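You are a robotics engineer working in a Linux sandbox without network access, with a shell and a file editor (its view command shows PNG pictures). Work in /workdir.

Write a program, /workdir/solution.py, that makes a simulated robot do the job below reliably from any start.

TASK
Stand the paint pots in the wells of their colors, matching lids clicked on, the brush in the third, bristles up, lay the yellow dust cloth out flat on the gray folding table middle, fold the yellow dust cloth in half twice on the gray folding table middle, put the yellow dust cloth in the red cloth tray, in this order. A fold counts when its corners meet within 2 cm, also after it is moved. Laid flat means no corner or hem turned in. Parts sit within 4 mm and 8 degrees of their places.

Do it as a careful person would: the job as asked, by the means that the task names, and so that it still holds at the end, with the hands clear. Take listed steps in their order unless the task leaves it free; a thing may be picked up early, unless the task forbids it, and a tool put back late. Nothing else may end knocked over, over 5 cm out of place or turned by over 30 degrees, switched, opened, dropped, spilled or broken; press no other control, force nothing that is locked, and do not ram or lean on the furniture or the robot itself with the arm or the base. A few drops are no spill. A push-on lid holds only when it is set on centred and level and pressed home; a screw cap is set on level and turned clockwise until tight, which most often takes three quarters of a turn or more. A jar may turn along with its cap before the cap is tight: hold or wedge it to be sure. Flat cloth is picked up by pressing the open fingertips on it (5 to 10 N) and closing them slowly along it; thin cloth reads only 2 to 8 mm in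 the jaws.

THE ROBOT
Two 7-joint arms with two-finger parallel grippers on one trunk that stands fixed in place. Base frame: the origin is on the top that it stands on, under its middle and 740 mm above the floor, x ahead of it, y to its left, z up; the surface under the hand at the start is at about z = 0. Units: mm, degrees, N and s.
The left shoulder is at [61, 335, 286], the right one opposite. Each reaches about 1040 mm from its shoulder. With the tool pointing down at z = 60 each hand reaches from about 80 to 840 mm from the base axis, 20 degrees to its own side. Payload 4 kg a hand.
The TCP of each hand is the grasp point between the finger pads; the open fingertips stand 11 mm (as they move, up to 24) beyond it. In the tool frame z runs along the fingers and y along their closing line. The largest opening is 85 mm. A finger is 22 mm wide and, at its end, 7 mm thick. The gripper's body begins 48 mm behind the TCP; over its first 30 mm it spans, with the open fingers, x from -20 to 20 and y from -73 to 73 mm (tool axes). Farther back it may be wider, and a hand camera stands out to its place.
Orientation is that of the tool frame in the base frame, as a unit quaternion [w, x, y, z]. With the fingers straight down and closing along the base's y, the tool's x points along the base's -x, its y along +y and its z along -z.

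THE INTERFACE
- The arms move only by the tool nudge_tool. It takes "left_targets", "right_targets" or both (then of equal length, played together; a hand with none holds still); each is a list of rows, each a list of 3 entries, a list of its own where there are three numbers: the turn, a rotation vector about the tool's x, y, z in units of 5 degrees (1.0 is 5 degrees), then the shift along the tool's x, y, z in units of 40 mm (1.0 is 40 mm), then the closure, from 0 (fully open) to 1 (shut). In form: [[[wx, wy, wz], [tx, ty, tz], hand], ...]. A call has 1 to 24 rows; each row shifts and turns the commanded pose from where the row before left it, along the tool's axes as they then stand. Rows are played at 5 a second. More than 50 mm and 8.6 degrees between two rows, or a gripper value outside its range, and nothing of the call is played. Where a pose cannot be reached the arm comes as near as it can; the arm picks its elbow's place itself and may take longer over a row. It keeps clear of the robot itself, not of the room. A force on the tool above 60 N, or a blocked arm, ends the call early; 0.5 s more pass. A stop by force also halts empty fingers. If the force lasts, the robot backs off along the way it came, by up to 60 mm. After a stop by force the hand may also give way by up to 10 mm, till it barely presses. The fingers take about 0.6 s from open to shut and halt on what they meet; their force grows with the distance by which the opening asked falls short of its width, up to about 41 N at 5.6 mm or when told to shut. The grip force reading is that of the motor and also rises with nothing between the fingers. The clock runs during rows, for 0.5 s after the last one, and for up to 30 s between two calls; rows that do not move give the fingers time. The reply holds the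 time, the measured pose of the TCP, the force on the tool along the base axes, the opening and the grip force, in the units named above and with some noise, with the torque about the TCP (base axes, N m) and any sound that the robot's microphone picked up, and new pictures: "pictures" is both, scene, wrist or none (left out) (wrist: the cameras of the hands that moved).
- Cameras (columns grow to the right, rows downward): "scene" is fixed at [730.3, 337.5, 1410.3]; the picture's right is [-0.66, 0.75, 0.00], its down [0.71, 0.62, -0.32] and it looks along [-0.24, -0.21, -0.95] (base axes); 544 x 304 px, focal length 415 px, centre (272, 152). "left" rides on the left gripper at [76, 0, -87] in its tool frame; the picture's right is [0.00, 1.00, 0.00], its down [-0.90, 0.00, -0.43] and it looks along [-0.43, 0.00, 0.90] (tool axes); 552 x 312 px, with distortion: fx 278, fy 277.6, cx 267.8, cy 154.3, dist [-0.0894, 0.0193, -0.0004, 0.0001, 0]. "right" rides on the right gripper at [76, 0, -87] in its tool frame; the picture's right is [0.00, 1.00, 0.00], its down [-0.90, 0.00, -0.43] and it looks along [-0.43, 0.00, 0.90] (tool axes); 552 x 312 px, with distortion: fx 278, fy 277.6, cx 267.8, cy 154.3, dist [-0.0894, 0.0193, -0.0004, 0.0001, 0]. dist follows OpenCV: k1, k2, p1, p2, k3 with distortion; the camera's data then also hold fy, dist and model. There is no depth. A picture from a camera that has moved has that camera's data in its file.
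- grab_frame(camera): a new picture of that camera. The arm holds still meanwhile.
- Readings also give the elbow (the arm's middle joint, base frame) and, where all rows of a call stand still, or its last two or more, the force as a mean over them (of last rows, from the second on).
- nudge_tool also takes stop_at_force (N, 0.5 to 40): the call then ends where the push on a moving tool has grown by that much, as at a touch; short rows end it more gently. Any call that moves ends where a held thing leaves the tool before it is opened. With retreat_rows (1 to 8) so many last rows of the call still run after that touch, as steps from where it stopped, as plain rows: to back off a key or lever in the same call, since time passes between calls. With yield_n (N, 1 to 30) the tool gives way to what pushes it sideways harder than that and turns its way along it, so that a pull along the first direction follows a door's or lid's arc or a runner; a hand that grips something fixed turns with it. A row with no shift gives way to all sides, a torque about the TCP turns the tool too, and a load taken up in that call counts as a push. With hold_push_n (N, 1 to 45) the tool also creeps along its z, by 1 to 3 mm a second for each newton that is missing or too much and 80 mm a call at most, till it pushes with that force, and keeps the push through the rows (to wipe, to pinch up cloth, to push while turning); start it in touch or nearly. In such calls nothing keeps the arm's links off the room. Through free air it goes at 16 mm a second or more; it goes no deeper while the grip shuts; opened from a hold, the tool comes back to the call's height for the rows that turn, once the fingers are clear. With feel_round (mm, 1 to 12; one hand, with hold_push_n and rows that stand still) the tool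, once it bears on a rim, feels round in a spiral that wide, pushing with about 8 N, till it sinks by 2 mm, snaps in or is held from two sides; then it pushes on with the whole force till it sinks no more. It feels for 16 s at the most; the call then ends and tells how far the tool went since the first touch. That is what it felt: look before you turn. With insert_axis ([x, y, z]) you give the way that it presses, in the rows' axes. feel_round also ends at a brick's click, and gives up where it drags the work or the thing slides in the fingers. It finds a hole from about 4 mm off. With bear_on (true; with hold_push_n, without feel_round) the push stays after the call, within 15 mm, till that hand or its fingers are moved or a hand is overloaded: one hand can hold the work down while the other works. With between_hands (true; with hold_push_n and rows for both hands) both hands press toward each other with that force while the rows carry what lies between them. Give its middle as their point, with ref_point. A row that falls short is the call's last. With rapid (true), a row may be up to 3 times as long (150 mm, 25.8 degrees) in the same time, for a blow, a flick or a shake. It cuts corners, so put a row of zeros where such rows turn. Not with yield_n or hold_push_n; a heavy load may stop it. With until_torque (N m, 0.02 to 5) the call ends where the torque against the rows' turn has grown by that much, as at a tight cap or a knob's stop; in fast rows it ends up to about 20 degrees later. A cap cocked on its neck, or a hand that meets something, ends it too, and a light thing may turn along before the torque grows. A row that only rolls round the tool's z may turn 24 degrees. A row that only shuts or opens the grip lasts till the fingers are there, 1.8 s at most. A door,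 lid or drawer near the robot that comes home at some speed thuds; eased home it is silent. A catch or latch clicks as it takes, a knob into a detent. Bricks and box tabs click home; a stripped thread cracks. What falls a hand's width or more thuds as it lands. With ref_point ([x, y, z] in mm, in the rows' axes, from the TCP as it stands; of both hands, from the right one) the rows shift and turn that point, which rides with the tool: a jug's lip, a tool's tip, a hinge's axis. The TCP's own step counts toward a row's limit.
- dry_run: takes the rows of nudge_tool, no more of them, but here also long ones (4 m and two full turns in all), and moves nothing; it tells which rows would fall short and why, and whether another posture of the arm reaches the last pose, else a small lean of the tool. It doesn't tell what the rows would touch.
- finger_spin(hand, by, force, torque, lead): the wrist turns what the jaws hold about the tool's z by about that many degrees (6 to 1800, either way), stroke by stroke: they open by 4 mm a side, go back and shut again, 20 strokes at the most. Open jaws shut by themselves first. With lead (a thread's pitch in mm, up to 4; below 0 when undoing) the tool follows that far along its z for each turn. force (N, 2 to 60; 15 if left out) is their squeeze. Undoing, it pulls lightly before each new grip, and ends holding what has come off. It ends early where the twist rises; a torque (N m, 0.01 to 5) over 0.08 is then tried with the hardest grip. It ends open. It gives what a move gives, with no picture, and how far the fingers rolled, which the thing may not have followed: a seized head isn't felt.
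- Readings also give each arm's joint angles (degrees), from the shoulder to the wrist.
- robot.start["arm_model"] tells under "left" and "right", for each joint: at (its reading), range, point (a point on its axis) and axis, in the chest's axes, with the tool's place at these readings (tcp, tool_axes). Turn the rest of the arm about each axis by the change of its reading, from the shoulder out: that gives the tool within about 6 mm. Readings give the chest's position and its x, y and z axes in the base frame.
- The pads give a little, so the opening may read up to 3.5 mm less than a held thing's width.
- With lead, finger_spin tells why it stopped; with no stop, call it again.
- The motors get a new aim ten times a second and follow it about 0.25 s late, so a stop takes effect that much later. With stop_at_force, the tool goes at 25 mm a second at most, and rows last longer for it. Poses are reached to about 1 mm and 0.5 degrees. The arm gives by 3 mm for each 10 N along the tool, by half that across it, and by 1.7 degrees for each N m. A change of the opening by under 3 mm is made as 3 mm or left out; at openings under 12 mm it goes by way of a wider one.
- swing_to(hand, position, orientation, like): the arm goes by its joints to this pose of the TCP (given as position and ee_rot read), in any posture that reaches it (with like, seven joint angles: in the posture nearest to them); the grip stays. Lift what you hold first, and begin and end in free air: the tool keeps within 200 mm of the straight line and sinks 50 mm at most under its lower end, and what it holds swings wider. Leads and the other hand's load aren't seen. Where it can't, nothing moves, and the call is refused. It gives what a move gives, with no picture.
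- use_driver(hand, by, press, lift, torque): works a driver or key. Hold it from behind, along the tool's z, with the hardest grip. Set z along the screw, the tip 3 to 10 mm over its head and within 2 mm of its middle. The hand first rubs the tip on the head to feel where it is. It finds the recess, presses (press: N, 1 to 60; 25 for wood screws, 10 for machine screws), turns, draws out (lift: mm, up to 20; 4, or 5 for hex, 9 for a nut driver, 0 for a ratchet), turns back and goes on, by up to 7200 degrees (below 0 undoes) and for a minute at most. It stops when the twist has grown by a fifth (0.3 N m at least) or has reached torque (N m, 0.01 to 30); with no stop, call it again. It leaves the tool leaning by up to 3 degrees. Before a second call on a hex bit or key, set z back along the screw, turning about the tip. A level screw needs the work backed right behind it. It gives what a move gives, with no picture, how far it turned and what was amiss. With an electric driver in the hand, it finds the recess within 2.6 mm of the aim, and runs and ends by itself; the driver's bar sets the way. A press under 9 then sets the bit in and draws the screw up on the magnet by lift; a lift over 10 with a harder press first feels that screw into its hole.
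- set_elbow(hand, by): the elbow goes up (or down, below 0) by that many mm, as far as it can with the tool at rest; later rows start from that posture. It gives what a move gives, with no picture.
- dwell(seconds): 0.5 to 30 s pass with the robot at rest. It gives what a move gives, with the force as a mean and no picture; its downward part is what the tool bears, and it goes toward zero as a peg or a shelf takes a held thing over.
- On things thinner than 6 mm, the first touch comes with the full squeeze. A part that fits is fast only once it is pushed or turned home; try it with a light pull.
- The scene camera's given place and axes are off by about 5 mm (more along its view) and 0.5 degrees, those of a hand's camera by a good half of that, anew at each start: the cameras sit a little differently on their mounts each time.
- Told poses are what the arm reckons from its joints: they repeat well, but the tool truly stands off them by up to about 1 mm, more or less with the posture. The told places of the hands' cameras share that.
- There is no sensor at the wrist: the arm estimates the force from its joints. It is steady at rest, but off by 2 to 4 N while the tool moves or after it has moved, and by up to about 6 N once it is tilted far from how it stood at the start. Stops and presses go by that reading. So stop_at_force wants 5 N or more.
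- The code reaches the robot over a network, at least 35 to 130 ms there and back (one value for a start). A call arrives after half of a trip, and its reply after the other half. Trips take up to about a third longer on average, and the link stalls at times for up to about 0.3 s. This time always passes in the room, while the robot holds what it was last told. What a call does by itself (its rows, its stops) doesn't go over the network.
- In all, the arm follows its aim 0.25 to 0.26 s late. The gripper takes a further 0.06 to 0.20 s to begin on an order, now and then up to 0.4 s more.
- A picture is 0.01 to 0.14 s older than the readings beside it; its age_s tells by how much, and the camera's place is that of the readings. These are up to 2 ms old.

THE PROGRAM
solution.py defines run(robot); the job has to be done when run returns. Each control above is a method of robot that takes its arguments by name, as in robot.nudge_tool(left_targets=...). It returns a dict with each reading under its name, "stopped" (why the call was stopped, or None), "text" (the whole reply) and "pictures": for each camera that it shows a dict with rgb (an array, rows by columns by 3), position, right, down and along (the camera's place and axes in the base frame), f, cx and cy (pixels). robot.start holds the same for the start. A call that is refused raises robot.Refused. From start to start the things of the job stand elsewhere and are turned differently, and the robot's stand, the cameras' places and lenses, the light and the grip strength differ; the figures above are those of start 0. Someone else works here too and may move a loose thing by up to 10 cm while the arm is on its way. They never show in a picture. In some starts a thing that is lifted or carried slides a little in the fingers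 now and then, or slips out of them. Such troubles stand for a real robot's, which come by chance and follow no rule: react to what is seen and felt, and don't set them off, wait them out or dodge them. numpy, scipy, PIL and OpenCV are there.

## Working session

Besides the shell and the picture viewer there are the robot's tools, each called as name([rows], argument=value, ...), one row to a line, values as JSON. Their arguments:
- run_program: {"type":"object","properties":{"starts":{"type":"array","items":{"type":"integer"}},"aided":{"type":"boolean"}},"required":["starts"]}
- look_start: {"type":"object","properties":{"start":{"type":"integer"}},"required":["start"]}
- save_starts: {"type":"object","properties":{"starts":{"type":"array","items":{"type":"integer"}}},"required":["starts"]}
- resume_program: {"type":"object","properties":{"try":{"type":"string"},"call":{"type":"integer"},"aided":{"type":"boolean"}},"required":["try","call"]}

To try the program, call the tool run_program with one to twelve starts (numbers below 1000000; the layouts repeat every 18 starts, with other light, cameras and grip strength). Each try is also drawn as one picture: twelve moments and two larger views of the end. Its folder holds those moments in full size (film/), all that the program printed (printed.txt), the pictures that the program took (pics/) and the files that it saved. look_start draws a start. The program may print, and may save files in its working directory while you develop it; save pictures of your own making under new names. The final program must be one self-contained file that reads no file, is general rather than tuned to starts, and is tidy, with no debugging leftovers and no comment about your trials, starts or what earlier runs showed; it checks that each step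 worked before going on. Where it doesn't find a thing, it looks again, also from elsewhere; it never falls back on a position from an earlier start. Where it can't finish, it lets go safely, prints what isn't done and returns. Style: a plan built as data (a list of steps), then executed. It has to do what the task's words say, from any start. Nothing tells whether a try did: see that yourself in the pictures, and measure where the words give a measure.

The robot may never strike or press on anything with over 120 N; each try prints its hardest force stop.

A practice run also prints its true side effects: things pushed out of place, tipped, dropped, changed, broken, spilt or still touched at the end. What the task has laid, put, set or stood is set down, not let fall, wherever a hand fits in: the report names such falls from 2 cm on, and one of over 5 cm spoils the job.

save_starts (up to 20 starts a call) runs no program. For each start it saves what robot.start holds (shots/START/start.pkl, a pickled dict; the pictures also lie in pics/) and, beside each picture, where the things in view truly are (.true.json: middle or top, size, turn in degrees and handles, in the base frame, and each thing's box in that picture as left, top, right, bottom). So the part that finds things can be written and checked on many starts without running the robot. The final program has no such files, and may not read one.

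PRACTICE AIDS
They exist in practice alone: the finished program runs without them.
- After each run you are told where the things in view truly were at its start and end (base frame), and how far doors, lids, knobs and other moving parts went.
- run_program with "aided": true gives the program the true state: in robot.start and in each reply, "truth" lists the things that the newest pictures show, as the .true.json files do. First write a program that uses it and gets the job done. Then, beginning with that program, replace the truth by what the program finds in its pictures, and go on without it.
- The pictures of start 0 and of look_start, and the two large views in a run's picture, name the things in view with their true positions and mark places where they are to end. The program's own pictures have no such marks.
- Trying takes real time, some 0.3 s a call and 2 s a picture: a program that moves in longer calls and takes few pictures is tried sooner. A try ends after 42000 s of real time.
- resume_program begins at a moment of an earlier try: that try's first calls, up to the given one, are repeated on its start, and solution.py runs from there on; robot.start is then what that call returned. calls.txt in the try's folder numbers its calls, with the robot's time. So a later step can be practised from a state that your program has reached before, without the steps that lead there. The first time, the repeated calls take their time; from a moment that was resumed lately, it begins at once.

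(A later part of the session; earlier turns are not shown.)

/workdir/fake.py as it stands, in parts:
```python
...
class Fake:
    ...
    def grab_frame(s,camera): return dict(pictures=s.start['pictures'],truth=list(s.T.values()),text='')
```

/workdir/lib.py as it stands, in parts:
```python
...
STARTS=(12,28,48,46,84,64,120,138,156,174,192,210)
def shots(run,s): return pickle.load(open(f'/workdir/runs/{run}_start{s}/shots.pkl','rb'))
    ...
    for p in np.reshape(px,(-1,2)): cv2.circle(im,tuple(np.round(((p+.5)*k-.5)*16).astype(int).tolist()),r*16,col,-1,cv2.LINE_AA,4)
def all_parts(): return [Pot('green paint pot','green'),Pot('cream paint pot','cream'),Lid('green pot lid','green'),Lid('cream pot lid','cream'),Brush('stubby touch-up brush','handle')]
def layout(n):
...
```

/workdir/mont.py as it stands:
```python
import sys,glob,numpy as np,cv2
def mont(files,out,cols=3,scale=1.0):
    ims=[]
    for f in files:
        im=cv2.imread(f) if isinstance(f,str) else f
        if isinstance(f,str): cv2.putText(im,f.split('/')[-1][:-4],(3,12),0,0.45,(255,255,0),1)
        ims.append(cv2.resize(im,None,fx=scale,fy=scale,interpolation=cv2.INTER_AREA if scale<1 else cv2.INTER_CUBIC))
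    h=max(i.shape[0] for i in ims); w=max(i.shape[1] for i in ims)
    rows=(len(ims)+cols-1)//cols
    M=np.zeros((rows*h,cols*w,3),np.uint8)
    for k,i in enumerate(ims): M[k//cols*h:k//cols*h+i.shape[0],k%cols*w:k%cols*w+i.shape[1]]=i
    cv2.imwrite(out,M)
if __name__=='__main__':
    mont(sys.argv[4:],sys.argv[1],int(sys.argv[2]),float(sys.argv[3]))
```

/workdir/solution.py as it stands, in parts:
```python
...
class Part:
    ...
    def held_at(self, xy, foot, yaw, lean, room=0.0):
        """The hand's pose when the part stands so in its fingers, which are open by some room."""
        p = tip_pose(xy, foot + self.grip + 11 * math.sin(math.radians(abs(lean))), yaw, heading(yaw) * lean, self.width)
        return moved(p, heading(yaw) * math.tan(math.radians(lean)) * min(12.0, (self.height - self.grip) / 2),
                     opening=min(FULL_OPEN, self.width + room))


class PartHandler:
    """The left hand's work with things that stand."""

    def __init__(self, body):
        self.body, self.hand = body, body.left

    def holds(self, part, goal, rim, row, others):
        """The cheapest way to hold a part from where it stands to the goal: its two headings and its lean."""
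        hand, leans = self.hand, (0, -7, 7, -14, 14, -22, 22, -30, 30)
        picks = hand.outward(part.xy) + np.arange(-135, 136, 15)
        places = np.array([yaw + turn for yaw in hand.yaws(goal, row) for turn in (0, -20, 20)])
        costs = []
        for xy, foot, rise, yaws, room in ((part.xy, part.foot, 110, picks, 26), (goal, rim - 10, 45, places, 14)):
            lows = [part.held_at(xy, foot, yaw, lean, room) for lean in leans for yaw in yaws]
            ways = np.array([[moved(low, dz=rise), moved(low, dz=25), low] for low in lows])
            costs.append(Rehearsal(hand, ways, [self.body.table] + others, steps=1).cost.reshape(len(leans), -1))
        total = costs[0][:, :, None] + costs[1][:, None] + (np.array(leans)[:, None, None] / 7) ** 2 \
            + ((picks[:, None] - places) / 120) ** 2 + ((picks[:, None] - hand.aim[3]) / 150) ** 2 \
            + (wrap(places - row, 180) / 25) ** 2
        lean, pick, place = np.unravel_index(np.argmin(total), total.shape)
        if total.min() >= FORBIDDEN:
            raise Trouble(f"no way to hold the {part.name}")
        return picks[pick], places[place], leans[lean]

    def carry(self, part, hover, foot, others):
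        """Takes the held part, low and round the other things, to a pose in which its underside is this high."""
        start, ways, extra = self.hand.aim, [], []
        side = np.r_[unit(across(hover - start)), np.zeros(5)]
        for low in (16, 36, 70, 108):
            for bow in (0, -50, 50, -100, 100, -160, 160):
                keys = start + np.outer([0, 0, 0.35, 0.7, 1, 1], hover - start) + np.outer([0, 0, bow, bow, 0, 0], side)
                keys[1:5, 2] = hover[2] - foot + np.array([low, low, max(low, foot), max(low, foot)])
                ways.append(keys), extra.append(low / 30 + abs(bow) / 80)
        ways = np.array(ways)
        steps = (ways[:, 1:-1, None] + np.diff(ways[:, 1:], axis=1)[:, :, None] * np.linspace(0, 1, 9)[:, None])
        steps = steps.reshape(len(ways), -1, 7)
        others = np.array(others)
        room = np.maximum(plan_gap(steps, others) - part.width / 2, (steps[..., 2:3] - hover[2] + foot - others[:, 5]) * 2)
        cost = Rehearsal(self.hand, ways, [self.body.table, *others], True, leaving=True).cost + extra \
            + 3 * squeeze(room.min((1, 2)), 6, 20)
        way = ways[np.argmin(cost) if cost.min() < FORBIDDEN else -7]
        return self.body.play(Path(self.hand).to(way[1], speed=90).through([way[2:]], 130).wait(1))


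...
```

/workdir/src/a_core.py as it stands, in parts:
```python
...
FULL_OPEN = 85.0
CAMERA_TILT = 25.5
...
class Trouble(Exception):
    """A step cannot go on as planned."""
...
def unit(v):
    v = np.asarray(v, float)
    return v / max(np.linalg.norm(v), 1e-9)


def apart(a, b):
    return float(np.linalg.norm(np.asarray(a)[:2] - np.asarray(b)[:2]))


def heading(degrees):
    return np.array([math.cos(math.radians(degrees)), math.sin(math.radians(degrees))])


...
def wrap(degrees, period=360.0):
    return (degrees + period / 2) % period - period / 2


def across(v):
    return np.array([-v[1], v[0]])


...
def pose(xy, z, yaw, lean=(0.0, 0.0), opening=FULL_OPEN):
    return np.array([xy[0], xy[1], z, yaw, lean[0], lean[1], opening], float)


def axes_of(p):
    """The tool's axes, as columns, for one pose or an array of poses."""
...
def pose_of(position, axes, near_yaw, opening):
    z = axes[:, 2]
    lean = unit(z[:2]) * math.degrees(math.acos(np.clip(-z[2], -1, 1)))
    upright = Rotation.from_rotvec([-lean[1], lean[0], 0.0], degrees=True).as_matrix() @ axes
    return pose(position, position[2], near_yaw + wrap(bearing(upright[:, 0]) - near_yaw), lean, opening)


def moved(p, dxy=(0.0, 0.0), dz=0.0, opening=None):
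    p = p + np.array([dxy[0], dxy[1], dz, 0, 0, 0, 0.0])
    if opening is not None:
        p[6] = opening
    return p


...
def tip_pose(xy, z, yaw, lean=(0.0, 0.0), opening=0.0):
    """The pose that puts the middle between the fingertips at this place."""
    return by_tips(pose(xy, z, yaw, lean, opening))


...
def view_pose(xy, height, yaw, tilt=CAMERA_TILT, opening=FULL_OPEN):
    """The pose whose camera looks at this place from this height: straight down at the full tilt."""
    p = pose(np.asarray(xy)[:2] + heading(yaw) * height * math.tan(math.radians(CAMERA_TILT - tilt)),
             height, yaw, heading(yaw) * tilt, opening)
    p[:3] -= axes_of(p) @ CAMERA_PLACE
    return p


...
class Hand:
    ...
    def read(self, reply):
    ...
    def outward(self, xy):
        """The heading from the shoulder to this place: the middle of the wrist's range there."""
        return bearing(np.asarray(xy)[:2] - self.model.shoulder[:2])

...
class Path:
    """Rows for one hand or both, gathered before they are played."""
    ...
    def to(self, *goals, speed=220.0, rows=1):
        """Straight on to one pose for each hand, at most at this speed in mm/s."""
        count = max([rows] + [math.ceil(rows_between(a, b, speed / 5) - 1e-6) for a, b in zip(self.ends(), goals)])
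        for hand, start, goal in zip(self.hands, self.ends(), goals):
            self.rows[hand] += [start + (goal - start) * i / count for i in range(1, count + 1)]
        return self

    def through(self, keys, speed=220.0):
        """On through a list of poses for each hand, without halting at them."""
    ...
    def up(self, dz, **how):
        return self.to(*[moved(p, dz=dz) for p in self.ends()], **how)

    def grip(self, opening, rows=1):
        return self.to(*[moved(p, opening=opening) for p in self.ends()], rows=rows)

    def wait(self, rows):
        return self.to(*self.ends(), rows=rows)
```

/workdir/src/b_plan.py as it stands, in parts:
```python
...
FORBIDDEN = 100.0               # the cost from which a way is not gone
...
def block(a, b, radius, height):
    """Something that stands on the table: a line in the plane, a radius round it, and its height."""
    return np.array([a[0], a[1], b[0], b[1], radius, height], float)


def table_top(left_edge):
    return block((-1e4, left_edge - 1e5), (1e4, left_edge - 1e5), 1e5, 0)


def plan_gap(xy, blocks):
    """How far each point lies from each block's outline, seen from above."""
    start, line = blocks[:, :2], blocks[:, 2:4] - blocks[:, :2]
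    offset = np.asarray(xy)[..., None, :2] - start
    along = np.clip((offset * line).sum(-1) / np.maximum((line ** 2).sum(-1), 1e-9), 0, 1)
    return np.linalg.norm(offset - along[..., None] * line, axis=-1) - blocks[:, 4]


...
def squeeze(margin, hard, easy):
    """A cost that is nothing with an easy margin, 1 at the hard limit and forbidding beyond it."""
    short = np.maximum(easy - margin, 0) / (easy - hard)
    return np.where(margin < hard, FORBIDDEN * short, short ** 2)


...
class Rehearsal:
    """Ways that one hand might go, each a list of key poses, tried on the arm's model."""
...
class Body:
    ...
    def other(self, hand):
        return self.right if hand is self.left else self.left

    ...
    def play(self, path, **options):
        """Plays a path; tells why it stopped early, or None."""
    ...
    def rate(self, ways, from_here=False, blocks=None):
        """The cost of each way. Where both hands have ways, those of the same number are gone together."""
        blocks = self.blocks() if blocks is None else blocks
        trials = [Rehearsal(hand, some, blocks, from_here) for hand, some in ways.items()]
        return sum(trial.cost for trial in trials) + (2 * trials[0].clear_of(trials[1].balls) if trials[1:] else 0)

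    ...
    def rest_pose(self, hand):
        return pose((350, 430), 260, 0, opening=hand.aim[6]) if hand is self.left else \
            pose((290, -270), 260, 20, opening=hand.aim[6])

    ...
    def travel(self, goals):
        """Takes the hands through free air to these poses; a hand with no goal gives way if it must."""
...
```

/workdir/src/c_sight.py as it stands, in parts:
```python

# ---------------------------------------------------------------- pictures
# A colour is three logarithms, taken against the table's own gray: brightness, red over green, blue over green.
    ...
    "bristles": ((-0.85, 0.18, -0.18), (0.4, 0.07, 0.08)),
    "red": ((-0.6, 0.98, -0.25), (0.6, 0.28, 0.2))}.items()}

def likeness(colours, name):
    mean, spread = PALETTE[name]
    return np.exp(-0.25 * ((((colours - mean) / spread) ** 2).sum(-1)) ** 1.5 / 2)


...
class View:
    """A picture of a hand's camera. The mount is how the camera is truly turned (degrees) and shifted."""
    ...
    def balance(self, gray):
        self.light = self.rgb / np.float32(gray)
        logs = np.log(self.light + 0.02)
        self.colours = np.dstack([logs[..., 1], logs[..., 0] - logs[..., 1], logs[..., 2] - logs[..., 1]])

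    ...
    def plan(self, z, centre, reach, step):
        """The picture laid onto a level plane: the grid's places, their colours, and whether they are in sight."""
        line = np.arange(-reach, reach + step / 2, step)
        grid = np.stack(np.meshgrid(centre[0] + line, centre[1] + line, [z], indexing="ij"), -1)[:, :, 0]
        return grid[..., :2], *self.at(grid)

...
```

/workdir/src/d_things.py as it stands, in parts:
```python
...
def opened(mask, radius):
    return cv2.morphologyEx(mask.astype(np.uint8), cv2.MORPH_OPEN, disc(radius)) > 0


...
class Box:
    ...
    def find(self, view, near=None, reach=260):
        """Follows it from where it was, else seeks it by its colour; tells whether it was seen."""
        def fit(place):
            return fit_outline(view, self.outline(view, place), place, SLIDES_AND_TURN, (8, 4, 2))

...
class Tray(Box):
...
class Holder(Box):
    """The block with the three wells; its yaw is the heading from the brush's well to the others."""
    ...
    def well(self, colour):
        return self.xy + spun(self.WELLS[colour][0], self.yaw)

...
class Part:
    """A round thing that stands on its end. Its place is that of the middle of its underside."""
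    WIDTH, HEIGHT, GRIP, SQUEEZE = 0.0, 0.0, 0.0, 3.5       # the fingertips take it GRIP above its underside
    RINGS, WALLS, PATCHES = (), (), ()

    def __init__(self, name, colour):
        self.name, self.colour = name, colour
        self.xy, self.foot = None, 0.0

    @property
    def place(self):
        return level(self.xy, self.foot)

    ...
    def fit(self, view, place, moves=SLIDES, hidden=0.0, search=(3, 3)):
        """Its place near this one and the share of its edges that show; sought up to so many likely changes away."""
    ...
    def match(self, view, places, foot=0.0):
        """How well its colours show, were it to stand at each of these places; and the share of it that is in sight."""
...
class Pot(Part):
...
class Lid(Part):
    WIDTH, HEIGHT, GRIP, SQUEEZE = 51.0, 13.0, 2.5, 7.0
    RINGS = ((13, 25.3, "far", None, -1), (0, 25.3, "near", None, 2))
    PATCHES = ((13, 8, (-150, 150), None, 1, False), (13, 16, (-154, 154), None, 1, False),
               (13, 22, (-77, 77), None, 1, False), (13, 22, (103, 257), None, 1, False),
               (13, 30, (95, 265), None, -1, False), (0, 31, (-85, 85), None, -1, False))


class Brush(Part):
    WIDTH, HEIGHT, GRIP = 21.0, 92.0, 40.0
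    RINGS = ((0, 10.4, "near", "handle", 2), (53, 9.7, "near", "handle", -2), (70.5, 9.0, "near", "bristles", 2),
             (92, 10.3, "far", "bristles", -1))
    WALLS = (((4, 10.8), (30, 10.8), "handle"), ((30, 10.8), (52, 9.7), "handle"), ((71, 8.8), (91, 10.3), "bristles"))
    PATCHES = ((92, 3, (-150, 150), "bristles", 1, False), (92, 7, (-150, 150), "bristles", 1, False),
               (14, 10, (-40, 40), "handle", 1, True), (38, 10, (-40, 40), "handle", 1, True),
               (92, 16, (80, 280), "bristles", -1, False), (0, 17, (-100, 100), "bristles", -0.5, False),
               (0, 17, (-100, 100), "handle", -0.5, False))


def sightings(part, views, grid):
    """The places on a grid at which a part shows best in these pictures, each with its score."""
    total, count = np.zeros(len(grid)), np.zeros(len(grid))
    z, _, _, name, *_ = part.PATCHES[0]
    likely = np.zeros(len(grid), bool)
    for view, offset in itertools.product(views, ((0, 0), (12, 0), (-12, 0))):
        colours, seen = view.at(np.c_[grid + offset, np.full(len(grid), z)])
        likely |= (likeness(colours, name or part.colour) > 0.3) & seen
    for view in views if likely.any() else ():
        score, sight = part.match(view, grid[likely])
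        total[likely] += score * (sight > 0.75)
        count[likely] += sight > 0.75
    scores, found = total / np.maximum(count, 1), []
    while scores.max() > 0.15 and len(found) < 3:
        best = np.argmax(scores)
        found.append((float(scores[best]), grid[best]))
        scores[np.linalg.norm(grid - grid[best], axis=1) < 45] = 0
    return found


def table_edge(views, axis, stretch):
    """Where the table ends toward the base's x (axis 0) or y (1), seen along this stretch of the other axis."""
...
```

```bash
cd /workdir; python3 - <<'E'
s=open('/workdir/src/c_sight.py').read()
s=s.replace('''    "red": ((-0.6, 0.98, -0.25), (0.6, 0.28, 0.2))}.items()}''','''    "red": ((-0.6, 0.98, -0.25), (0.6, 0.28, 0.2)),
    "yellow": ((-0.4, 0.24, -1.3), (1.0, 0.12, 0.38))}.items()}''')
open('/workdir/src/c_sight.py','w').write(s)
E
cat > src/e_parts.py <<'E'


# ---------------------------------------------------------------- looking about

SURVEY = (((430, 330), 450, 0), ((640, 300), 450, 0), ((540, 20), 430, -20))
FURTHER = (((560, 440), 340, 30), ((700, 160), 340, -10), ((340, 400), 340, 20), ((400, 130), 340, -20),
           ((700, 420), 340, 10), ((480, -120), 380, -40), ((260, 60), 400, -20))
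HALF_TABLE = np.array([540.0, 450.0])


class Scene:
    """What the left hand's camera has shown of the table and the things on it."""

    def __init__(self, body):
        self.body, self.hand = body, body.left
        self.mount, self.gray = np.zeros(6), None
        self.holder, self.tray = Holder(), Tray()
        self.parts = {part.name: part for part in (
            Pot("cream pot", "cream"), Pot("green pot", "green"), Lid("cream lid", "cream"), Lid("green lid", "green"),
            Brush("brush", "handle"))}
        self.seated, self.heap, self.middle = [], [], None
        body.things = self.blocks

    def blocks(self, without=()):
        things = [thing for thing in (self.holder, self.tray, *self.parts.values()) if thing not in without]
        return [piece for thing in things if thing.xy is not None for piece in thing.blocks] + self.heap

    def shoot(self):
        picture = self.body.robot.grab_frame(camera="left")["pictures"]["left"]
        view = View(picture, self.hand.opening, self.mount, np.ones(3) if self.gray is None else self.gray)
        if self.gray is None:
            colours = view.plan(0, view.place, 150, 5)[1].reshape(-1, 3)
            shade, red, blue = np.median(colours, 0)
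            self.gray = np.exp(shade + np.array([red, 0, blue]))
            view.balance(self.gray)
        return view

    def look(self, xy, height, yaw=None, tilt=CAMERA_TILT):
        """A picture of this place from above, taken in an easy pose near the one asked for."""
        hand = self.hand
        yaw = hand.outward(xy) / 2 if yaw is None else yaw
        options = np.array(list(itertools.product((0, -25, 25, -50, 50, -80, 80), (0, -8, 8, -16, 16, -24), (0, -40))))
        poses = np.array([view_pose(xy, height + lower, yaw + turn, tilt + more, hand.aim[6]) for turn, more, lower in options])
        costs = self.body.rate({hand: poses[:, None]}) + ((options / [50, 12, 40]) ** 2).sum(1)
        self.body.travel({hand: poses[np.argmin(costs)]})
        self.body.play(Path(hand).wait(1))
        return self.shoot()

    def follow_holder(self, view):
        seen = self.holder.find(view)
        for part in self.seated if seen else ():
            part.xy = self.holder.well(part.colour)
        return seen

    def assign(self, parts, views, near, reach, foot=0.0):
        """Seeks these parts round a place, no two of them on one spot; gives those that were found."""
        grid = np.mgrid[-reach:reach:4.0, -reach:reach:4.0].reshape(2, -1).T + near[:2]
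        taken = [piece for thing in (self.holder, *self.parts.values()) if thing not in parts and thing.xy is not None
                 and not (foot and thing is self.holder) for piece in thing.blocks]
        grid = grid[plan_gap(grid, np.array(taken)).min(1) > 6] if taken else grid
        options = [[(score, xy) for score, xy in sightings(part, views, grid, foot) if score > part.LEAST_MATCH]
                   + [(0.0, None)] for part in parts]

        def worth(choice):
            places = [xy for _, xy in choice if xy is not None]
            return sum(score for score, _ in choice) - any(apart(a, b) < 32 for a, b in itertools.combinations(places, 2))

        found = []
        for part, (_, xy) in zip(parts, max(itertools.product(*options), key=worth)):
            if xy is not None:
                part.xy, part.foot = xy, foot
                found.append(part)
        return found

    def mark_heap(self, views):
        """Notes where the crumpled cloth lies, to keep clear of it."""
        cells = np.zeros((0, 2))
        for view in views:
            grid, colours, seen = view.plan(10, (320, 80), 360, 6)
            cells = np.vstack([cells, grid[opened((likeness(colours, "yellow") > 0.4) & seen, 1)]])
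        spots, counts = np.unique(np.round(cells / 45) * 45, axis=0, return_counts=True)
        self.heap = [block(xy, xy, 20, 35) for xy in spots[counts > 30]]

    def survey(self):
        """Finds the table's edges and all that stands on it, and learns how the camera sits."""
        body, parts = self.body, list(self.parts.values())
        body.travel({self.hand: view_pose(*SURVEY[0]), body.right: body.rest_pose(body.right)})
        views, calibrated = [], False
        for count, spot in enumerate(SURVEY + FURTHER, 1):
            views.append(self.look(*spot))
            for box in (self.holder, self.tray):
                if box.xy is None or apart(box.xy, views[-1].place) < 200:
                    box.find(views[-1], views[-1].place, 400)
            if count < len(SURVEY) or self.holder.xy is None:
                continue
            if not calibrated:
                calibrated = self.calibrate()
                for view in views:
                    view.mount(self.mount)
            edges = table_edge(views, 0, (100, 480)), table_edge(views, 1, (280, 680))
            if len(self.assign(parts, views, np.array([520, 200]), 420)) == len(parts) and None not in edges \
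                    and self.tray.xy is not None:
                break
        if self.holder.xy is None or None in edges:
            raise Trouble("the pot holder or the table's edges were not found")
        self.middle = np.array(edges) - HALF_TABLE
        body.table = table_top(edges[1])
        self.mark_heap(views)

    def calibrate(self):
        """Learns how the camera sits from pictures of the holder from four sides."""
        views = []
        for yaw, height, tilt in ((-100, 250, 20), (-10, 240, 25), (80, 250, 20), (10, 250, 5)):
            views.append(self.look(self.holder.xy, height, yaw, tilt))
            self.holder.find(views[-1])
        mount, miss = self.holder.calibrate(views)
        if miss < 1.5:
            self.mount = mount
            views[-1].mount(mount)
            self.holder.find(views[-1])
        return miss < 1.5

    def seek(self, part):
        """Looks for a loose part: where it was last known, and then all over the table."""
        views, was = [], part.xy
        for spot in (((was, 330),) if was is not None else ()) + SURVEY + FURTHER:
            views.append(self.look(*spot))
            if apart(views[-1].place, self.holder.xy) < 160:
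                self.follow_holder(views[-1])
            loose = [other for other in self.parts.values() if other not in self.seated
                     and (other is part or other.xy is not None and apart(other.xy, views[-1].place) < 200)]
            for foot in (0.0, self.holder.TOP):
                near, reach = (self.holder.xy, 100) if foot else (views[-1].place, 400)
                if part in self.assign([part] if foot else loose, views[-1:], near, reach, foot):
                    return
        raise Trouble(f"the {part.name} was not found")


# ---------------------------------------------------------------- handling pots, lids and the brush

class PartHandler:
    """The left hand's work with things that stand."""

    def __init__(self, scene):
        self.scene, self.body, self.hand = scene, scene.body, scene.hand
        self.grasp = None                                   # the held part's foot and axis, in the tool's axes

    @staticmethod
    def held_at(part, xy, foot, yaw, lean, room=0.0):
        """The hand's pose when the part stands so in its fingers, which are open by some room."""
        p = tip_pose(xy, foot + part.GRIP + 11 * math.sin(math.radians(abs(lean))), yaw, heading(yaw) * lean, part.WIDTH)
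        return moved(p, heading(yaw) * math.tan(math.radians(lean)) * min(12.0, (part.HEIGHT - part.GRIP) / 2),
                     opening=min(FULL_OPEN, part.WIDTH + room))

    def seat(self, part):
        """Where a part belongs: the place, the height of the rim that it has to pass, and that of its underside."""
        holder = self.scene.holder
        if isinstance(part, Lid):
            return self.pot_of(part).xy, holder.FLOOR + Pot.HEIGHT, holder.FLOOR + Pot.HEIGHT - Lid.DEPTH
        return holder.well(part.colour), holder.TOP, holder.FLOOR

    def pot_of(self, lid):
        return self.scene.parts[f"{lid.colour} pot"]

    def others(self, part):
        return self.scene.blocks([part] + [self.pot_of(part)] * isinstance(part, Lid) if isinstance(part, Lid) else [part])

    def holds(self, part):
        """The cheapest way to hold a part from where it stands to its seat: two headings and a lean."""
        hand, leans, row = self.hand, (0, -7, 7, -14, 14, -22, 22, -30, 30), self.scene.holder.yaw
        goal, _, floor = self.seat(part)
        picks = hand.outward(part.xy) + np.arange(-135, 136, 15)
        places = np.array([yaw + turn for yaw in hand.yaws(goal, row) for turn in (0, -20, 20)])
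        costs = []
        for xy, foot, yaws, room, back in ((part.xy, part.foot, picks, 26, 0), (goal, floor, places, 14, 45)):
            lows = [self.held_at(part, xy, foot, yaw, lean, room) for lean in leans for yaw in yaws]
            ways = [[moved(low, -heading(low[3]) * back, 110 - back), moved(low, dz=25), low] for low in lows]
            costs.append(Rehearsal(hand, ways, [self.body.table] + self.others(part), steps=1).cost.reshape(len(leans), -1))
        total = costs[0][:, :, None] + costs[1][:, None] + (np.array(leans)[:, None, None] / 7) ** 2 \
            + ((picks[:, None] - places) / 120) ** 2 + ((picks[:, None] - hand.aim[3]) / 150) ** 2 \
            + (wrap(places - row, 180) / 25) ** 2
        lean, pick, place = np.unravel_index(np.argmin(total), total.shape)
        if total.min() >= FORBIDDEN:
            raise Trouble(f"no way to hold the {part.name}")
        return picks[pick], places[place], leans[lean]

    def still_there(self, part, within):
        """Measures a part that stands under the hand; tells whether it was near where it was thought to be."""
        view, was = self.scene.shoot(), part.xy
        place, share = part.fit(view, part.place)
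        if share < 0.55 and self.scene.assign([part], [view], was, 140, part.foot):
            place, share = part.fit(view, part.place)
        if share < 0.45:
            raise Trouble(f"the {part.name} is not where it was")
        part.xy = place[:2]
        return apart(part.xy, was) < within

    def pick(self, part):
        """Closes the fingers on a part; gives the heading and the lean with which to set it down."""
        body, hand = self.body, self.hand
        for _ in range(4):
            yaw, end_yaw, lean = self.holds(part)

            def low(room=26):
                return self.held_at(part, part.xy, part.foot, yaw, lean, room)

            body.travel({hand: moved(low(FULL_OPEN), dz=max(105, part.HEIGHT + 35) - part.GRIP)})
            if not self.still_there(part, 12):
                continue
            body.play(Path(hand).to(moved(low(), dz=part.HEIGHT - part.GRIP + 14)).wait(1))
            if not self.still_there(part, 8):
                continue
            body.play(Path(hand).to(moved(low(), dz=part.HEIGHT - part.GRIP + 6)))
            if body.play(Path(hand).to(low(), speed=25), stop_at_force=12) or not self.still_there(part, 3):
                body.play(Path(hand).up(part.HEIGHT + 20, speed=120))
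                continue
            body.play(Path(hand).grip(part.WIDTH - part.SQUEEZE, 2).wait(2))
            if not -3.5 < hand.opening - part.WIDTH < 2.5:
                raise Trouble(f"the fingers missed the {part.name}")
            self.note_grasp(part.place)
            return end_yaw, lean
        raise Trouble(f"the {part.name} could not be reached")

    def note_grasp(self, place):
        upward = Rotation.from_rotvec(place[3:], degrees=True).apply((0, 0, 1))
        self.grasp = np.array([place[:3] - self.hand.pose[:3], upward]) @ axes_of(self.hand.pose)

    def held_place(self):
        foot, upward = self.grasp @ axes_of(self.hand.pose).T
        tilt = unit(np.cross((0, 0, 1), upward)) * math.degrees(math.acos(min(1.0, upward[2])))
        return np.r_[self.hand.pose[:3] + foot, tilt]

    def upright_at(self, xy, foot, yaw):
        """The pose with this heading in which the held part stands upright at a place."""
        axes = Rotation.from_rotvec(-self.held_place()[3:], degrees=True).as_matrix() @ axes_of(self.hand.pose)
        turn = yaw - pose_of(np.zeros(3), axes, yaw, 0)[3]
        axes = Rotation.from_rotvec((0, 0, turn), degrees=True).as_matrix() @ axes
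        return pose_of(np.r_[xy, foot] - axes @ self.grasp[0], axes, yaw, self.hand.aim[6])

    def carry(self, part, hover, foot):
        """Takes the held part, low and round the other things, to a pose in which its underside is this high."""
        start, ways, extra = self.hand.aim, [], []
        side = np.r_[unit(across(hover - start)), np.zeros(5)]
        for low, bow in itertools.product((24, 52, 88, 124), (0, -50, 50, -100, 100, -160, 160)):
            keys = start + np.outer([0, 0, 0.35, 0.7, 1, 1], hover - start) + np.outer([0, 0, bow, bow, 0, 0], side)
            keys[1:5, 2] = hover[2] - foot + np.maximum(low, [part.foot + 24, part.foot + 24, foot, foot])
            ways.append(keys), extra.append(low / 30 + abs(bow) / 80)
        ways, others = np.array(ways), np.array(self.scene.blocks([part]))
        steps = ways[:, 1:-1, None] + np.diff(ways[:, 1:], axis=1)[:, :, None] * np.linspace(0, 1, 9)[:, None]
        steps = steps.reshape(len(ways), -1, 7)
        above = steps[..., 2:3] - hover[2] + foot - others[:, 5]
        room = np.maximum(plan_gap(steps, others) - part.WIDTH / 2, above * 0.7)
        cost = Rehearsal(self.hand, ways, [self.body.table, *others], True, leaving=True).cost + extra \
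            + 3 * squeeze(room.min((1, 2)), 6, 20)
        way = ways[np.argmin(cost) if cost.min() < FORBIDDEN else -7]
        self.move(part, Path(self.hand).to(way[1], speed=90).through([way[2:]], 130).wait(1))

    def move(self, part, path):
        if self.body.play(path) or self.hand.opening < part.WIDTH - part.SQUEEZE + 0.8 - 0.4 * (part.WIDTH < 30):
            part.xy, part.foot = self.hand.pose[:2], 0.0
            raise Trouble(f"the {part.name} slipped from the fingers")

    def sight(self, part):
        """Measures, in one picture, how the part lies in the fingers and where its seat is; tells whether the seat showed."""
        scene, axes = self.scene, axes_of(self.hand.pose)
        view, was = scene.shoot(), self.held_place()
        slides = [np.r_[axes[:, i] * size, 0, 0, 0] for i, size in enumerate((4, 0.3, 4))]
        place, share = part.fit(view, was, np.array(slides[::2] + [slides[1], np.r_[0, 0, 0, axes[:, 1] * 2]]), search=(3, 5.4))
        if share > 0.45:
            change = place - was
            change[3:] *= np.linalg.norm(change[3:]) > 2.5
            self.note_grasp(was + change * (0.5 if np.linalg.norm(change) < 2 else 1))
        seen = scene.follow_holder(view)
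        if isinstance(part, Lid):
            pot = self.pot_of(part)
            place, share = pot.fit(view, pot.place, hidden=scene.holder.TOP - scene.holder.FLOOR)
            seen = share > 0.5
            pot.xy = place[:2] if seen else pot.xy
        return seen

    def insert(self, part, yaw):
        """Lowers the held part onto its seat, looking anew each time that it stops on the rim."""
        body, hand = self.body, self.hand
        for attempt, offset in enumerate(((0, 0), (0, 0), (1.2, 0), (-1.2, 0), (0, 1.2), (0, -1.2))):
            goal, rim, floor = self.seat(part)
            self.carry(part, self.upright_at(goal - heading(yaw) * (part.WIDTH / 2 + 20), rim + 30, yaw), rim + 30)
            if not self.sight(part):
                self.move(part, Path(hand).up(130).wait(1))
                self.sight(part)
            part.foot = self.held_place()[2] - 24
            if apart(goal, self.seat(part)[0]) > 10 or part.foot > rim + 50:
                continue
            goal = self.seat(part)[0] + offset
            self.move(part, Path(hand).to(self.upright_at(goal, rim + 22, yaw), speed=110)
                      .to(self.upright_at(goal, rim + 5, yaw), speed=70).wait(1))
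            body.heard = ""
            for _ in range(2):
                body.play(Path(hand).to(self.upright_at(goal, floor - 4, yaw), speed=20), stop_at_force=6)
                if self.held_place()[2] < floor + (rim - floor) * 0.55:
                    return
                if hand.force[2] > 4:
                    break
            self.move(part, Path(hand).up(14, speed=70))
        raise Trouble(f"the {part.name} does not go into its place")

    def release(self, part):
        self.body.play(Path(self.hand).grip(part.WIDTH + 14, 2).wait(1))
        self.body.play(Path(self.hand).up(max(60, part.HEIGHT - part.GRIP + 20), speed=120).wait(1))
        self.grasp = None

    def click_home(self, lid):
        """Presses on the middle of a lid, harder and harder, till it snaps."""
        body, hand = self.body, self.hand
        top = tip_pose(lid.xy, lid.foot + lid.HEIGHT + 7, hand.aim[3], hand.aim[4:6])
        body.play(Path(hand).grip(0, 2).to(top, speed=120))
        body.play(Path(hand).up(-14, speed=20), stop_at_force=8)
        for force in (20, 33, 45):
            if "snap" not in body.heard:
                body.play(Path(hand).wait(8), hold_push_n=force)
        if "snap" not in body.heard:
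            body.play(Path(hand).up(-2.5, rows=4).wait(2))
        body.play(Path(hand).up(20, speed=50).up(45).grip(lid.WIDTH + 14, 2))
        return "snap" in body.heard

    def sits(self, part):
        """Whether a picture shows the part on its seat."""
        view = self.scene.shoot()
        place, share = part.fit(view, part.place, hidden=self.scene.holder.TOP - part.foot)
        self.scene.follow_holder(view)
        return share > 0.4 and apart(place, self.scene.holder.well(part.colour)) < 3.5

    def put_down(self, part):
        """Stands a part that is still held on a free spot of the table."""
        spots = self.scene.holder.xy + np.mgrid[-200:61:20, 100:301:20].reshape(2, -1).T
        spot = spots[np.argmax(np.minimum(plan_gap(spots, np.array(self.scene.blocks([part]))).min(1), 80))]
        self.carry(part, self.upright_at(spot, 30, self.hand.aim[3]), 30)
        self.body.play(Path(self.hand).up(-45, speed=25), stop_at_force=6)
        part.xy, part.foot = spot, 0.0

    def fit_in(self, name):
        """Takes a part to its seat; raises Trouble where several tries have failed."""
        scene, hand, part = self.scene, self.hand, self.scene.parts[name]
        if isinstance(part, Lid) and self.pot_of(part) not in scene.seated:
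            raise Trouble("its pot is not in the well")
        for attempt in range(5):
            try:
                if attempt or part.xy is None:
                    self.recover(part)
                self.insert(part, self.pick(part)[0])
                part.xy, _, part.foot = self.seat(part)
                self.release(part)
                if isinstance(part, Lid) and "snap" not in self.body.heard and not self.click_home(part):
                    raise Trouble("the lid did not click")
                if not self.sits(part):
                    raise Trouble(f"the {name} does not sit in its place")
                scene.seated.append(part)
                return
            except Trouble as trouble:
                print(f"{name}: {trouble}")
                if self.grasp is not None and hand.opening > part.WIDTH - 2.5:
                    with contextlib.suppress(Trouble):
                        self.put_down(part)
                self.release(part)
        raise Trouble("all tries failed")

    def recover(self, part):
        """Finds a part again, on its seat or elsewhere."""
        if part.xy is not None and part.foot > 1:
            view = self.scene.look(part.xy, 240)
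            self.scene.follow_holder(view)
            if part.fit(view, part.place, hidden=self.scene.holder.TOP - part.foot)[1] > 0.55:
                return
        self.scene.seek(part)
E
python3 - <<'E'
s=open('/workdir/src/d_things.py').read()
s=s.replace('''def sightings(part, views, grid):''','''def sightings(part, views, grid, foot):''').replace("np.full(len(grid), z)])","np.full(len(grid), foot + z)])").replace("part.match(view, grid[likely])","part.match(view, grid[likely], foot)")
s=s.replace('''    RINGS, WALLS, PATCHES = (), (), ()
''','''    RINGS, WALLS, PATCHES, LEAST_MATCH = (), (), (), 0.6
''')
s=s.replace('''    WIDTH, HEIGHT, GRIP, SQUEEZE = 51.0, 13.0, 2.5, 7.0
''','''    WIDTH, HEIGHT, GRIP, SQUEEZE = 51.0, 13.0, 2.5, 7.0
    DEPTH, LEAST_MATCH = 8.0, 0.72
''')
s=s.replace("WIDTH, HEIGHT, GRIP = 21.0, 92.0, 40.0","WIDTH, HEIGHT, GRIP, SQUEEZE = 20.0, 92.0, 40.0, 5.0").replace("WIDTH, HEIGHT, GRIP, SQUEEZE = 0.0, 0.0, 0.0, 3.5 ","WIDTH, HEIGHT, GRIP, SQUEEZE = 0.0, 0.0, 0.0, 4.5 ")
open('/workdir/src/d_things.py','w').write(s)
s=open('/workdir/src/e_parts.py').read()
s=s.replace("self.hand.opening < part.WIDTH - part.SQUEEZE + 0.8 - 0.4 * (part.WIDTH < 30)","self.hand.opening < part.WIDTH - 3")
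s=s.replace("if not -3.5 < hand.opening - part.WIDTH < 2.5:","if abs(hand.opening - part.WIDTH) > 3:")
s=s.replace("[part] + [self.pot_of(part)] * isinstance(part, Lid) if isinstance(part, Lid) else [part]","[part, self.pot_of(part)] if isinstance(part, Lid) else [part]")
open('/workdir/src/e_parts.py','w').write(s)
E
python3 - <<'E'
from lib import *
import re
for p in all_parts():
    print(p.name,[sh['opening']['left'] for s in STARTS for sh in shots('013',s) if sh['tag']=='held '+p.name])
E
grep -h -A1 "stop_at_force" runs/013_start28/log.txt | cut -c1-150 | head -20; grep FOOT runs/013_*/log.txt | grep -v push | awk '{print $(NF)}' | tr '\n' ' '
```

```text
green paint pot [43.5, 43.7, 43.6, 40.3, 43.5, 43.6, 43.6, 43.6, 43.8, 43.1, 43.6, 43.6]
cream paint pot [43.5, 43.7, 43.6, 43.7, 43.5, 43.6, 43.1, 43.2, 43.8, 43.7, 43.2, 43.2]
green pot lid [50.8, 50.4, 50.8, 50.4, 50.8, 50.4, 50.8, 50.8, 50.8, 50.8, 50.8, 50.9]
cream pot lid [50.5, 50.1, 50.4, 50.4, 50.4, 50.1, 50.8, 44.0, 50.4, 50.4, 50.4]
stubby touch-up brush [19.7, 19.6, 19.6, 19.9, 20.0, 19.6, 19.6, 19.6, 19.6, 19.6, 19.9]
[38.0] rows 7 real 8 {'stop_at_force': 6} stopped in row 7 (left hand): the force on the tool changed by as much as was asked; the commanded pose now 
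     l 645.5 125.9 50.6 0.0 0.0 0.0 43.7 | err 0.5 0.1 3.9 0.0 | F 1.3 0.5 2.4 | q 13 57 -14 64 14 60 -28
--
[53.1] rows 7 real 10 {'stop_at_force': 6} stopped in row 7 (left hand): the force on the tool changed by as much as was asked; the commanded pose now
     l 711.3 125.5 51.2 0.1 -0.1 0.2 43.7 | err 0.3 -0.3 4.5 0.1 | F -0.2 -0.8 4.1 | q 13 67 -13 42 13 73 -23
--
[68.3] rows 5 real 8 {'stop_at_force': 6} stopped in row 5 (left hand): the force on the tool changed by as much as was asked; the commanded pose now 
     l 645.5 126.1 71.7 0.0 -0.1 -0.0 50.4 | err 0.5 0.3 7.6 0.0 | F 1.2 0.2 3.7 | q 13 56 -13 63 12 63 -26
--
[95.8] rows 5 real 7 {'stop_at_force': 6} stopped in row 5 (left hand): the force on the tool changed by as much as was asked; the commanded pose now 
     l 711.0 126.7 70.7 0.1 0.1 -0.1 50.1 | err 0.0 0.9 6.6 0.1 | F 3.9 -1.9 3.0 | q 15 65 -8 41 7 74 -20
--
[121.3] rows 7 real 9 {'stop_at_force': 6} stopped in row 7 (left hand): the force on the tool changed by as much as was asked; the commanded pose now
     l 585.4 125.7 68.9 0.1 0.3 -0.2 19.6 | err 0.4 -0.1 4.0 0.1 | F 1.1 0.9 1.8 | q 17 48 -8 79 7 53 -27
5.3 4.9 48.7 46.9 5.1 4.9 12.1 11.5 55.3 49.3 53.7 46.5 22.7 20.7 5.4 5.6 48.3 53.8 48.1 22.7 20.4 4.7 5.7 47.5 54.1 48.3 5.7 16.4 15.5 22.4 21.9 49.9 4.4 8.7 48.3 52.4 5.4 5.2 5.4 48.6 48.1 4.5 4.9 5.5 48.6 47.6 5.0 1.0 5.4 41.1 47.7 4.8 5.1 5.5 48.2 48.9 5.9 5.0 5.7 49.0 47.3 5.5 4.8 5.3 48.0 53.1 47.8 20.2 13.5 
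```

```bash
cd /workdir; python3 - <<'E'
s=open('/workdir/src/e_parts.py').read()
s=s.replace('''        side = np.r_[unit(across(hover - start)), np.zeros(5)]
''','''        side, lifted = np.r_[unit(across(hover - start)), np.zeros(5)], self.held_place()[2] + 20
''')
s=s.replace("np.maximum(low, [part.foot + 24, part.foot + 24, foot, foot])","np.maximum(low, [lifted, lifted, foot, foot])")
s=s.replace('''            if not self.sight(part):
                self.move(part, Path(hand).up(130).wait(1))
                self.sight(part)
            part.foot = self.held_place()[2] - 24
            if apart(goal, self.seat(part)[0]) > 10 or part.foot > rim + 50:
                continue
''','''            if not self.sight(part):
                self.move(part, Path(hand).up(130).wait(1))
                self.sight(part)
                continue
            if apart(goal, self.seat(part)[0]) > 10:
                continue
''')
s=s.replace('''                if hand.force[2] > 4:
''','''                if self.held_place()[2] < rim + 1.5:
''')
s=s.replace("for attempt, offset in enumerate(((0, 0), (0, 0), (1.2, 0), (-1.2, 0), (0, 1.2), (0, -1.2))):","for offset in ((0, 0), (0, 0), (0, 0), (1.2, 0), (-1.2, 0), (0, 1.2), (0, -1.2)):")
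s=s.replace("(wrap(places - row, 180) / 25) ** 2","(wrap(places - row) / 25) ** 2")
s=s.replace("gives the heading and the lean with which to set it down.","gives the heading with which to set it down.").replace("return end_yaw, lean","return end_yaw").replace("self.pick(part)[0]","self.pick(part)")
open('/workdir/src/e_parts.py','w').write(s)
E
python3 show.py 005 top 230 1.15 4
```

```text
(no output)
```

View /workdir/v/a.png

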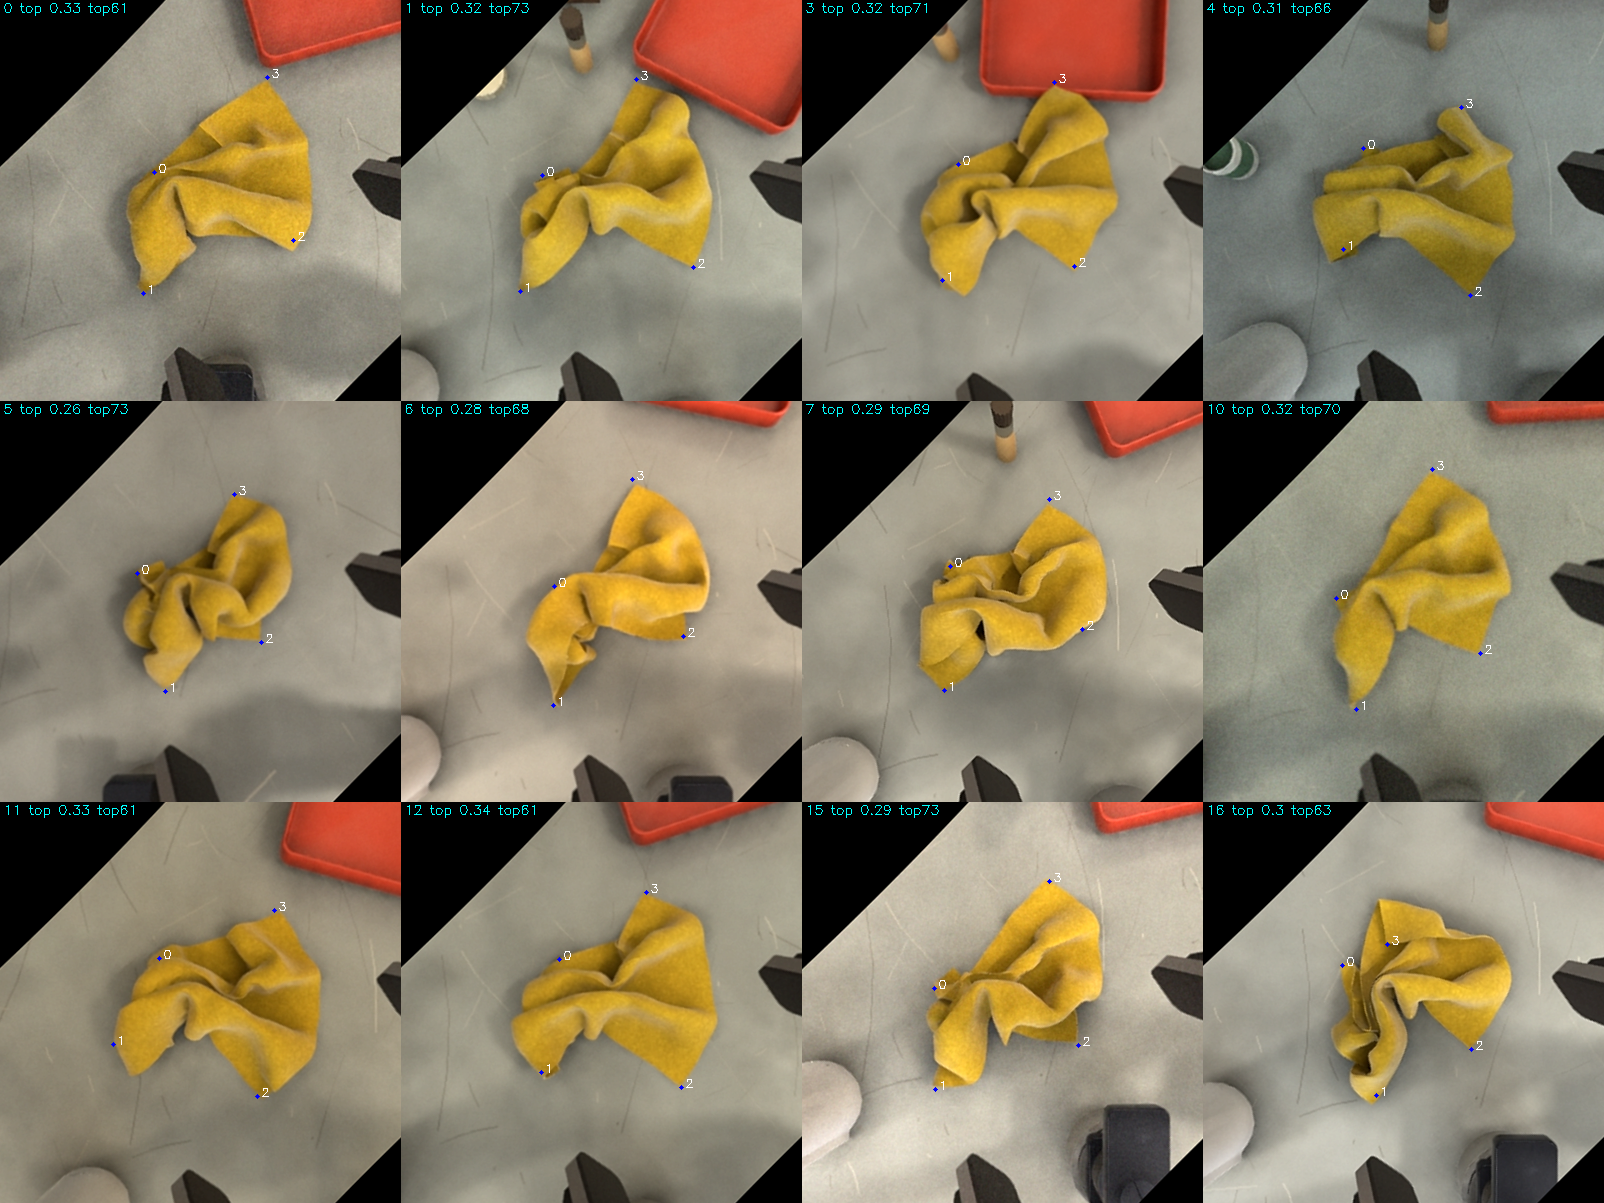

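```bash
cd /workdir; python3 show.py 012 fold2,fold1 170 0.85 4 12 28 48 120 138 156; grep -h "RES fold" runs/012_*/log.txt runs/013_*/log.txt | cut -c1-120
```

```text
RES fold1 [ 4. -5.] [ 2. -5.]
RES fold2 spread 176 along [  33.   36.   40. -110.] side [-32. -20. -19.  70.]
RES fold1 [ 4. -4.] [ 1. -5.]
RES fold2 spread 176 along [  40.   34.   38. -112.] side [-21. -23. -23.  68.]
RES fold1 [ 4. -3.] [ 1. -4.]
RES fold2 spread 195 along [  42.   32.   37. -111.] side [-29. -32. -31.  92.]
RES fold1 [ 4. -3.] [ 2. -3.]
RES fold2 spread 18 along [  2.   3.   6. -11.] side [ 2. -3. -2.  3.]
RES fold1 [-4. -9.] [ 2. -9.]
RES fold2 spread 196 along [  39.   33.   43. -115.] side [-26. -32. -30.  87.]
RES fold1 [ 5. -5.] [ 1. -4.]
RES fold2 spread 188 along [  43.   33.   40. -115.] side [-26. -26. -24.  76.]
RES fold1 [ 8. -3.] [ 2. -2.]
RES fold2 spread 16 along [ 7. -1.  2. -8.] side [-0. -3. -1.  4.]
RES fold1 [ 4. -4.] [ 0. -4.]
RES fold2 spread 189 along [  39.   36.   40. -116.] side [-28. -26. -27.  80.]
RES fold1 [ 3. -2.] [ 1. -4.]
RES fold2 spread 163 along [ 31.  31.  35. -98.] side [-26. -23. -23.  71.]
RES fold1 [ 3. -3.] [ 2. -3.]
RES fold2 spread 112 along [ -2.  20.  20. -39.] side [-19. -24. -25.  69.]
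RES fold1 [-6. -8.] [ 0. -9.]
RES fold2 spread 59 along [ 24. -15. -11.   2.] side [ 23. -20. -24.  21.]
RES fold1 [ 9. -5.] [ 1. -5.]
RES fold2 spread 41 along [  8.   7.  13. -27.] side [-8.  5.  6. -3.]
RES fold1 [ 2. -4.] [ 2. -5.]
RES fold2 spread 34 along [ -9.   0.  21. -12.] side [ 1.  3. -4. -0.] z [9. 1. 1. 7.]
RES fold1 [ 4. -4.] [ 2. -4.]
RES fold2 spread 24 along [-6. -2. 15. -8.] side [ 3.  2. -4. -1.] z [8. 1. 1. 6.]
RES fold1 [ 3. -4.] [ 1. -4.]
RES fold2 spread 141 along [ 41.   7.  27. -75.] side [ 20.  68. -41. -47.] z [1. 1. 1. 3.]
RES fold1 [ 2. -4.] [ 2. -3.]
RES fold2 spread 33 along [  2. -10. -11.  19.] side [-7. -2. -2. 10.] z [ 1. 14.  8.  4.]
RES fold1 [ 6. -3.] [ 1. -3.]
RES fold2 spread 20 along [-4. -4. 14. -5.] side [ 3.  2. -4. -1.] z [7. 1. 1. 5.]
RES fold1 [ 6. -3.] [ 2. -4.]
RES fold2 spread 159 along [  8.  33. -91.  51.] side [-64. -23.  61.  25.] z [1. 1. 4. 1.]
RES fold1 [ 5. -1.] [ 2. -4.]
RES fold2 spread 41 along [-10.   7.  22. -19.] side [-1.  4.  1. -4.] z [9. 1. 1. 5.]
RES fold1 [-11. -20.] [  2. -19.]
RES fold2 spread 74 along [-12.  -6.  41. -23.] side [  0.   6.  12. -18.] z [ 5.  1.  1. 22.]
RES fold1 [ 4. -4.] [ 1. -4.]
RES fold2 spread 23 along [-4. -6. -4. 14.] side [-8. -2.  2.  8.] z [1. 8. 5. 1.]
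RES fold1 [ 5. -3.] [-1. -5.]
RES fold2 spread 34 along [  7.  -7. -16.  17.] side [-11.   0.  10.   1.] z [ 1. 13.  4.  1.]
RES fold1 [ -3. -12.] [  2. -12.]
RES fold2 spread 57 along [-15.  -3.  34. -16.] side [ -7.  18.   7. -18.] z [5. 1. 1. 5.]
```

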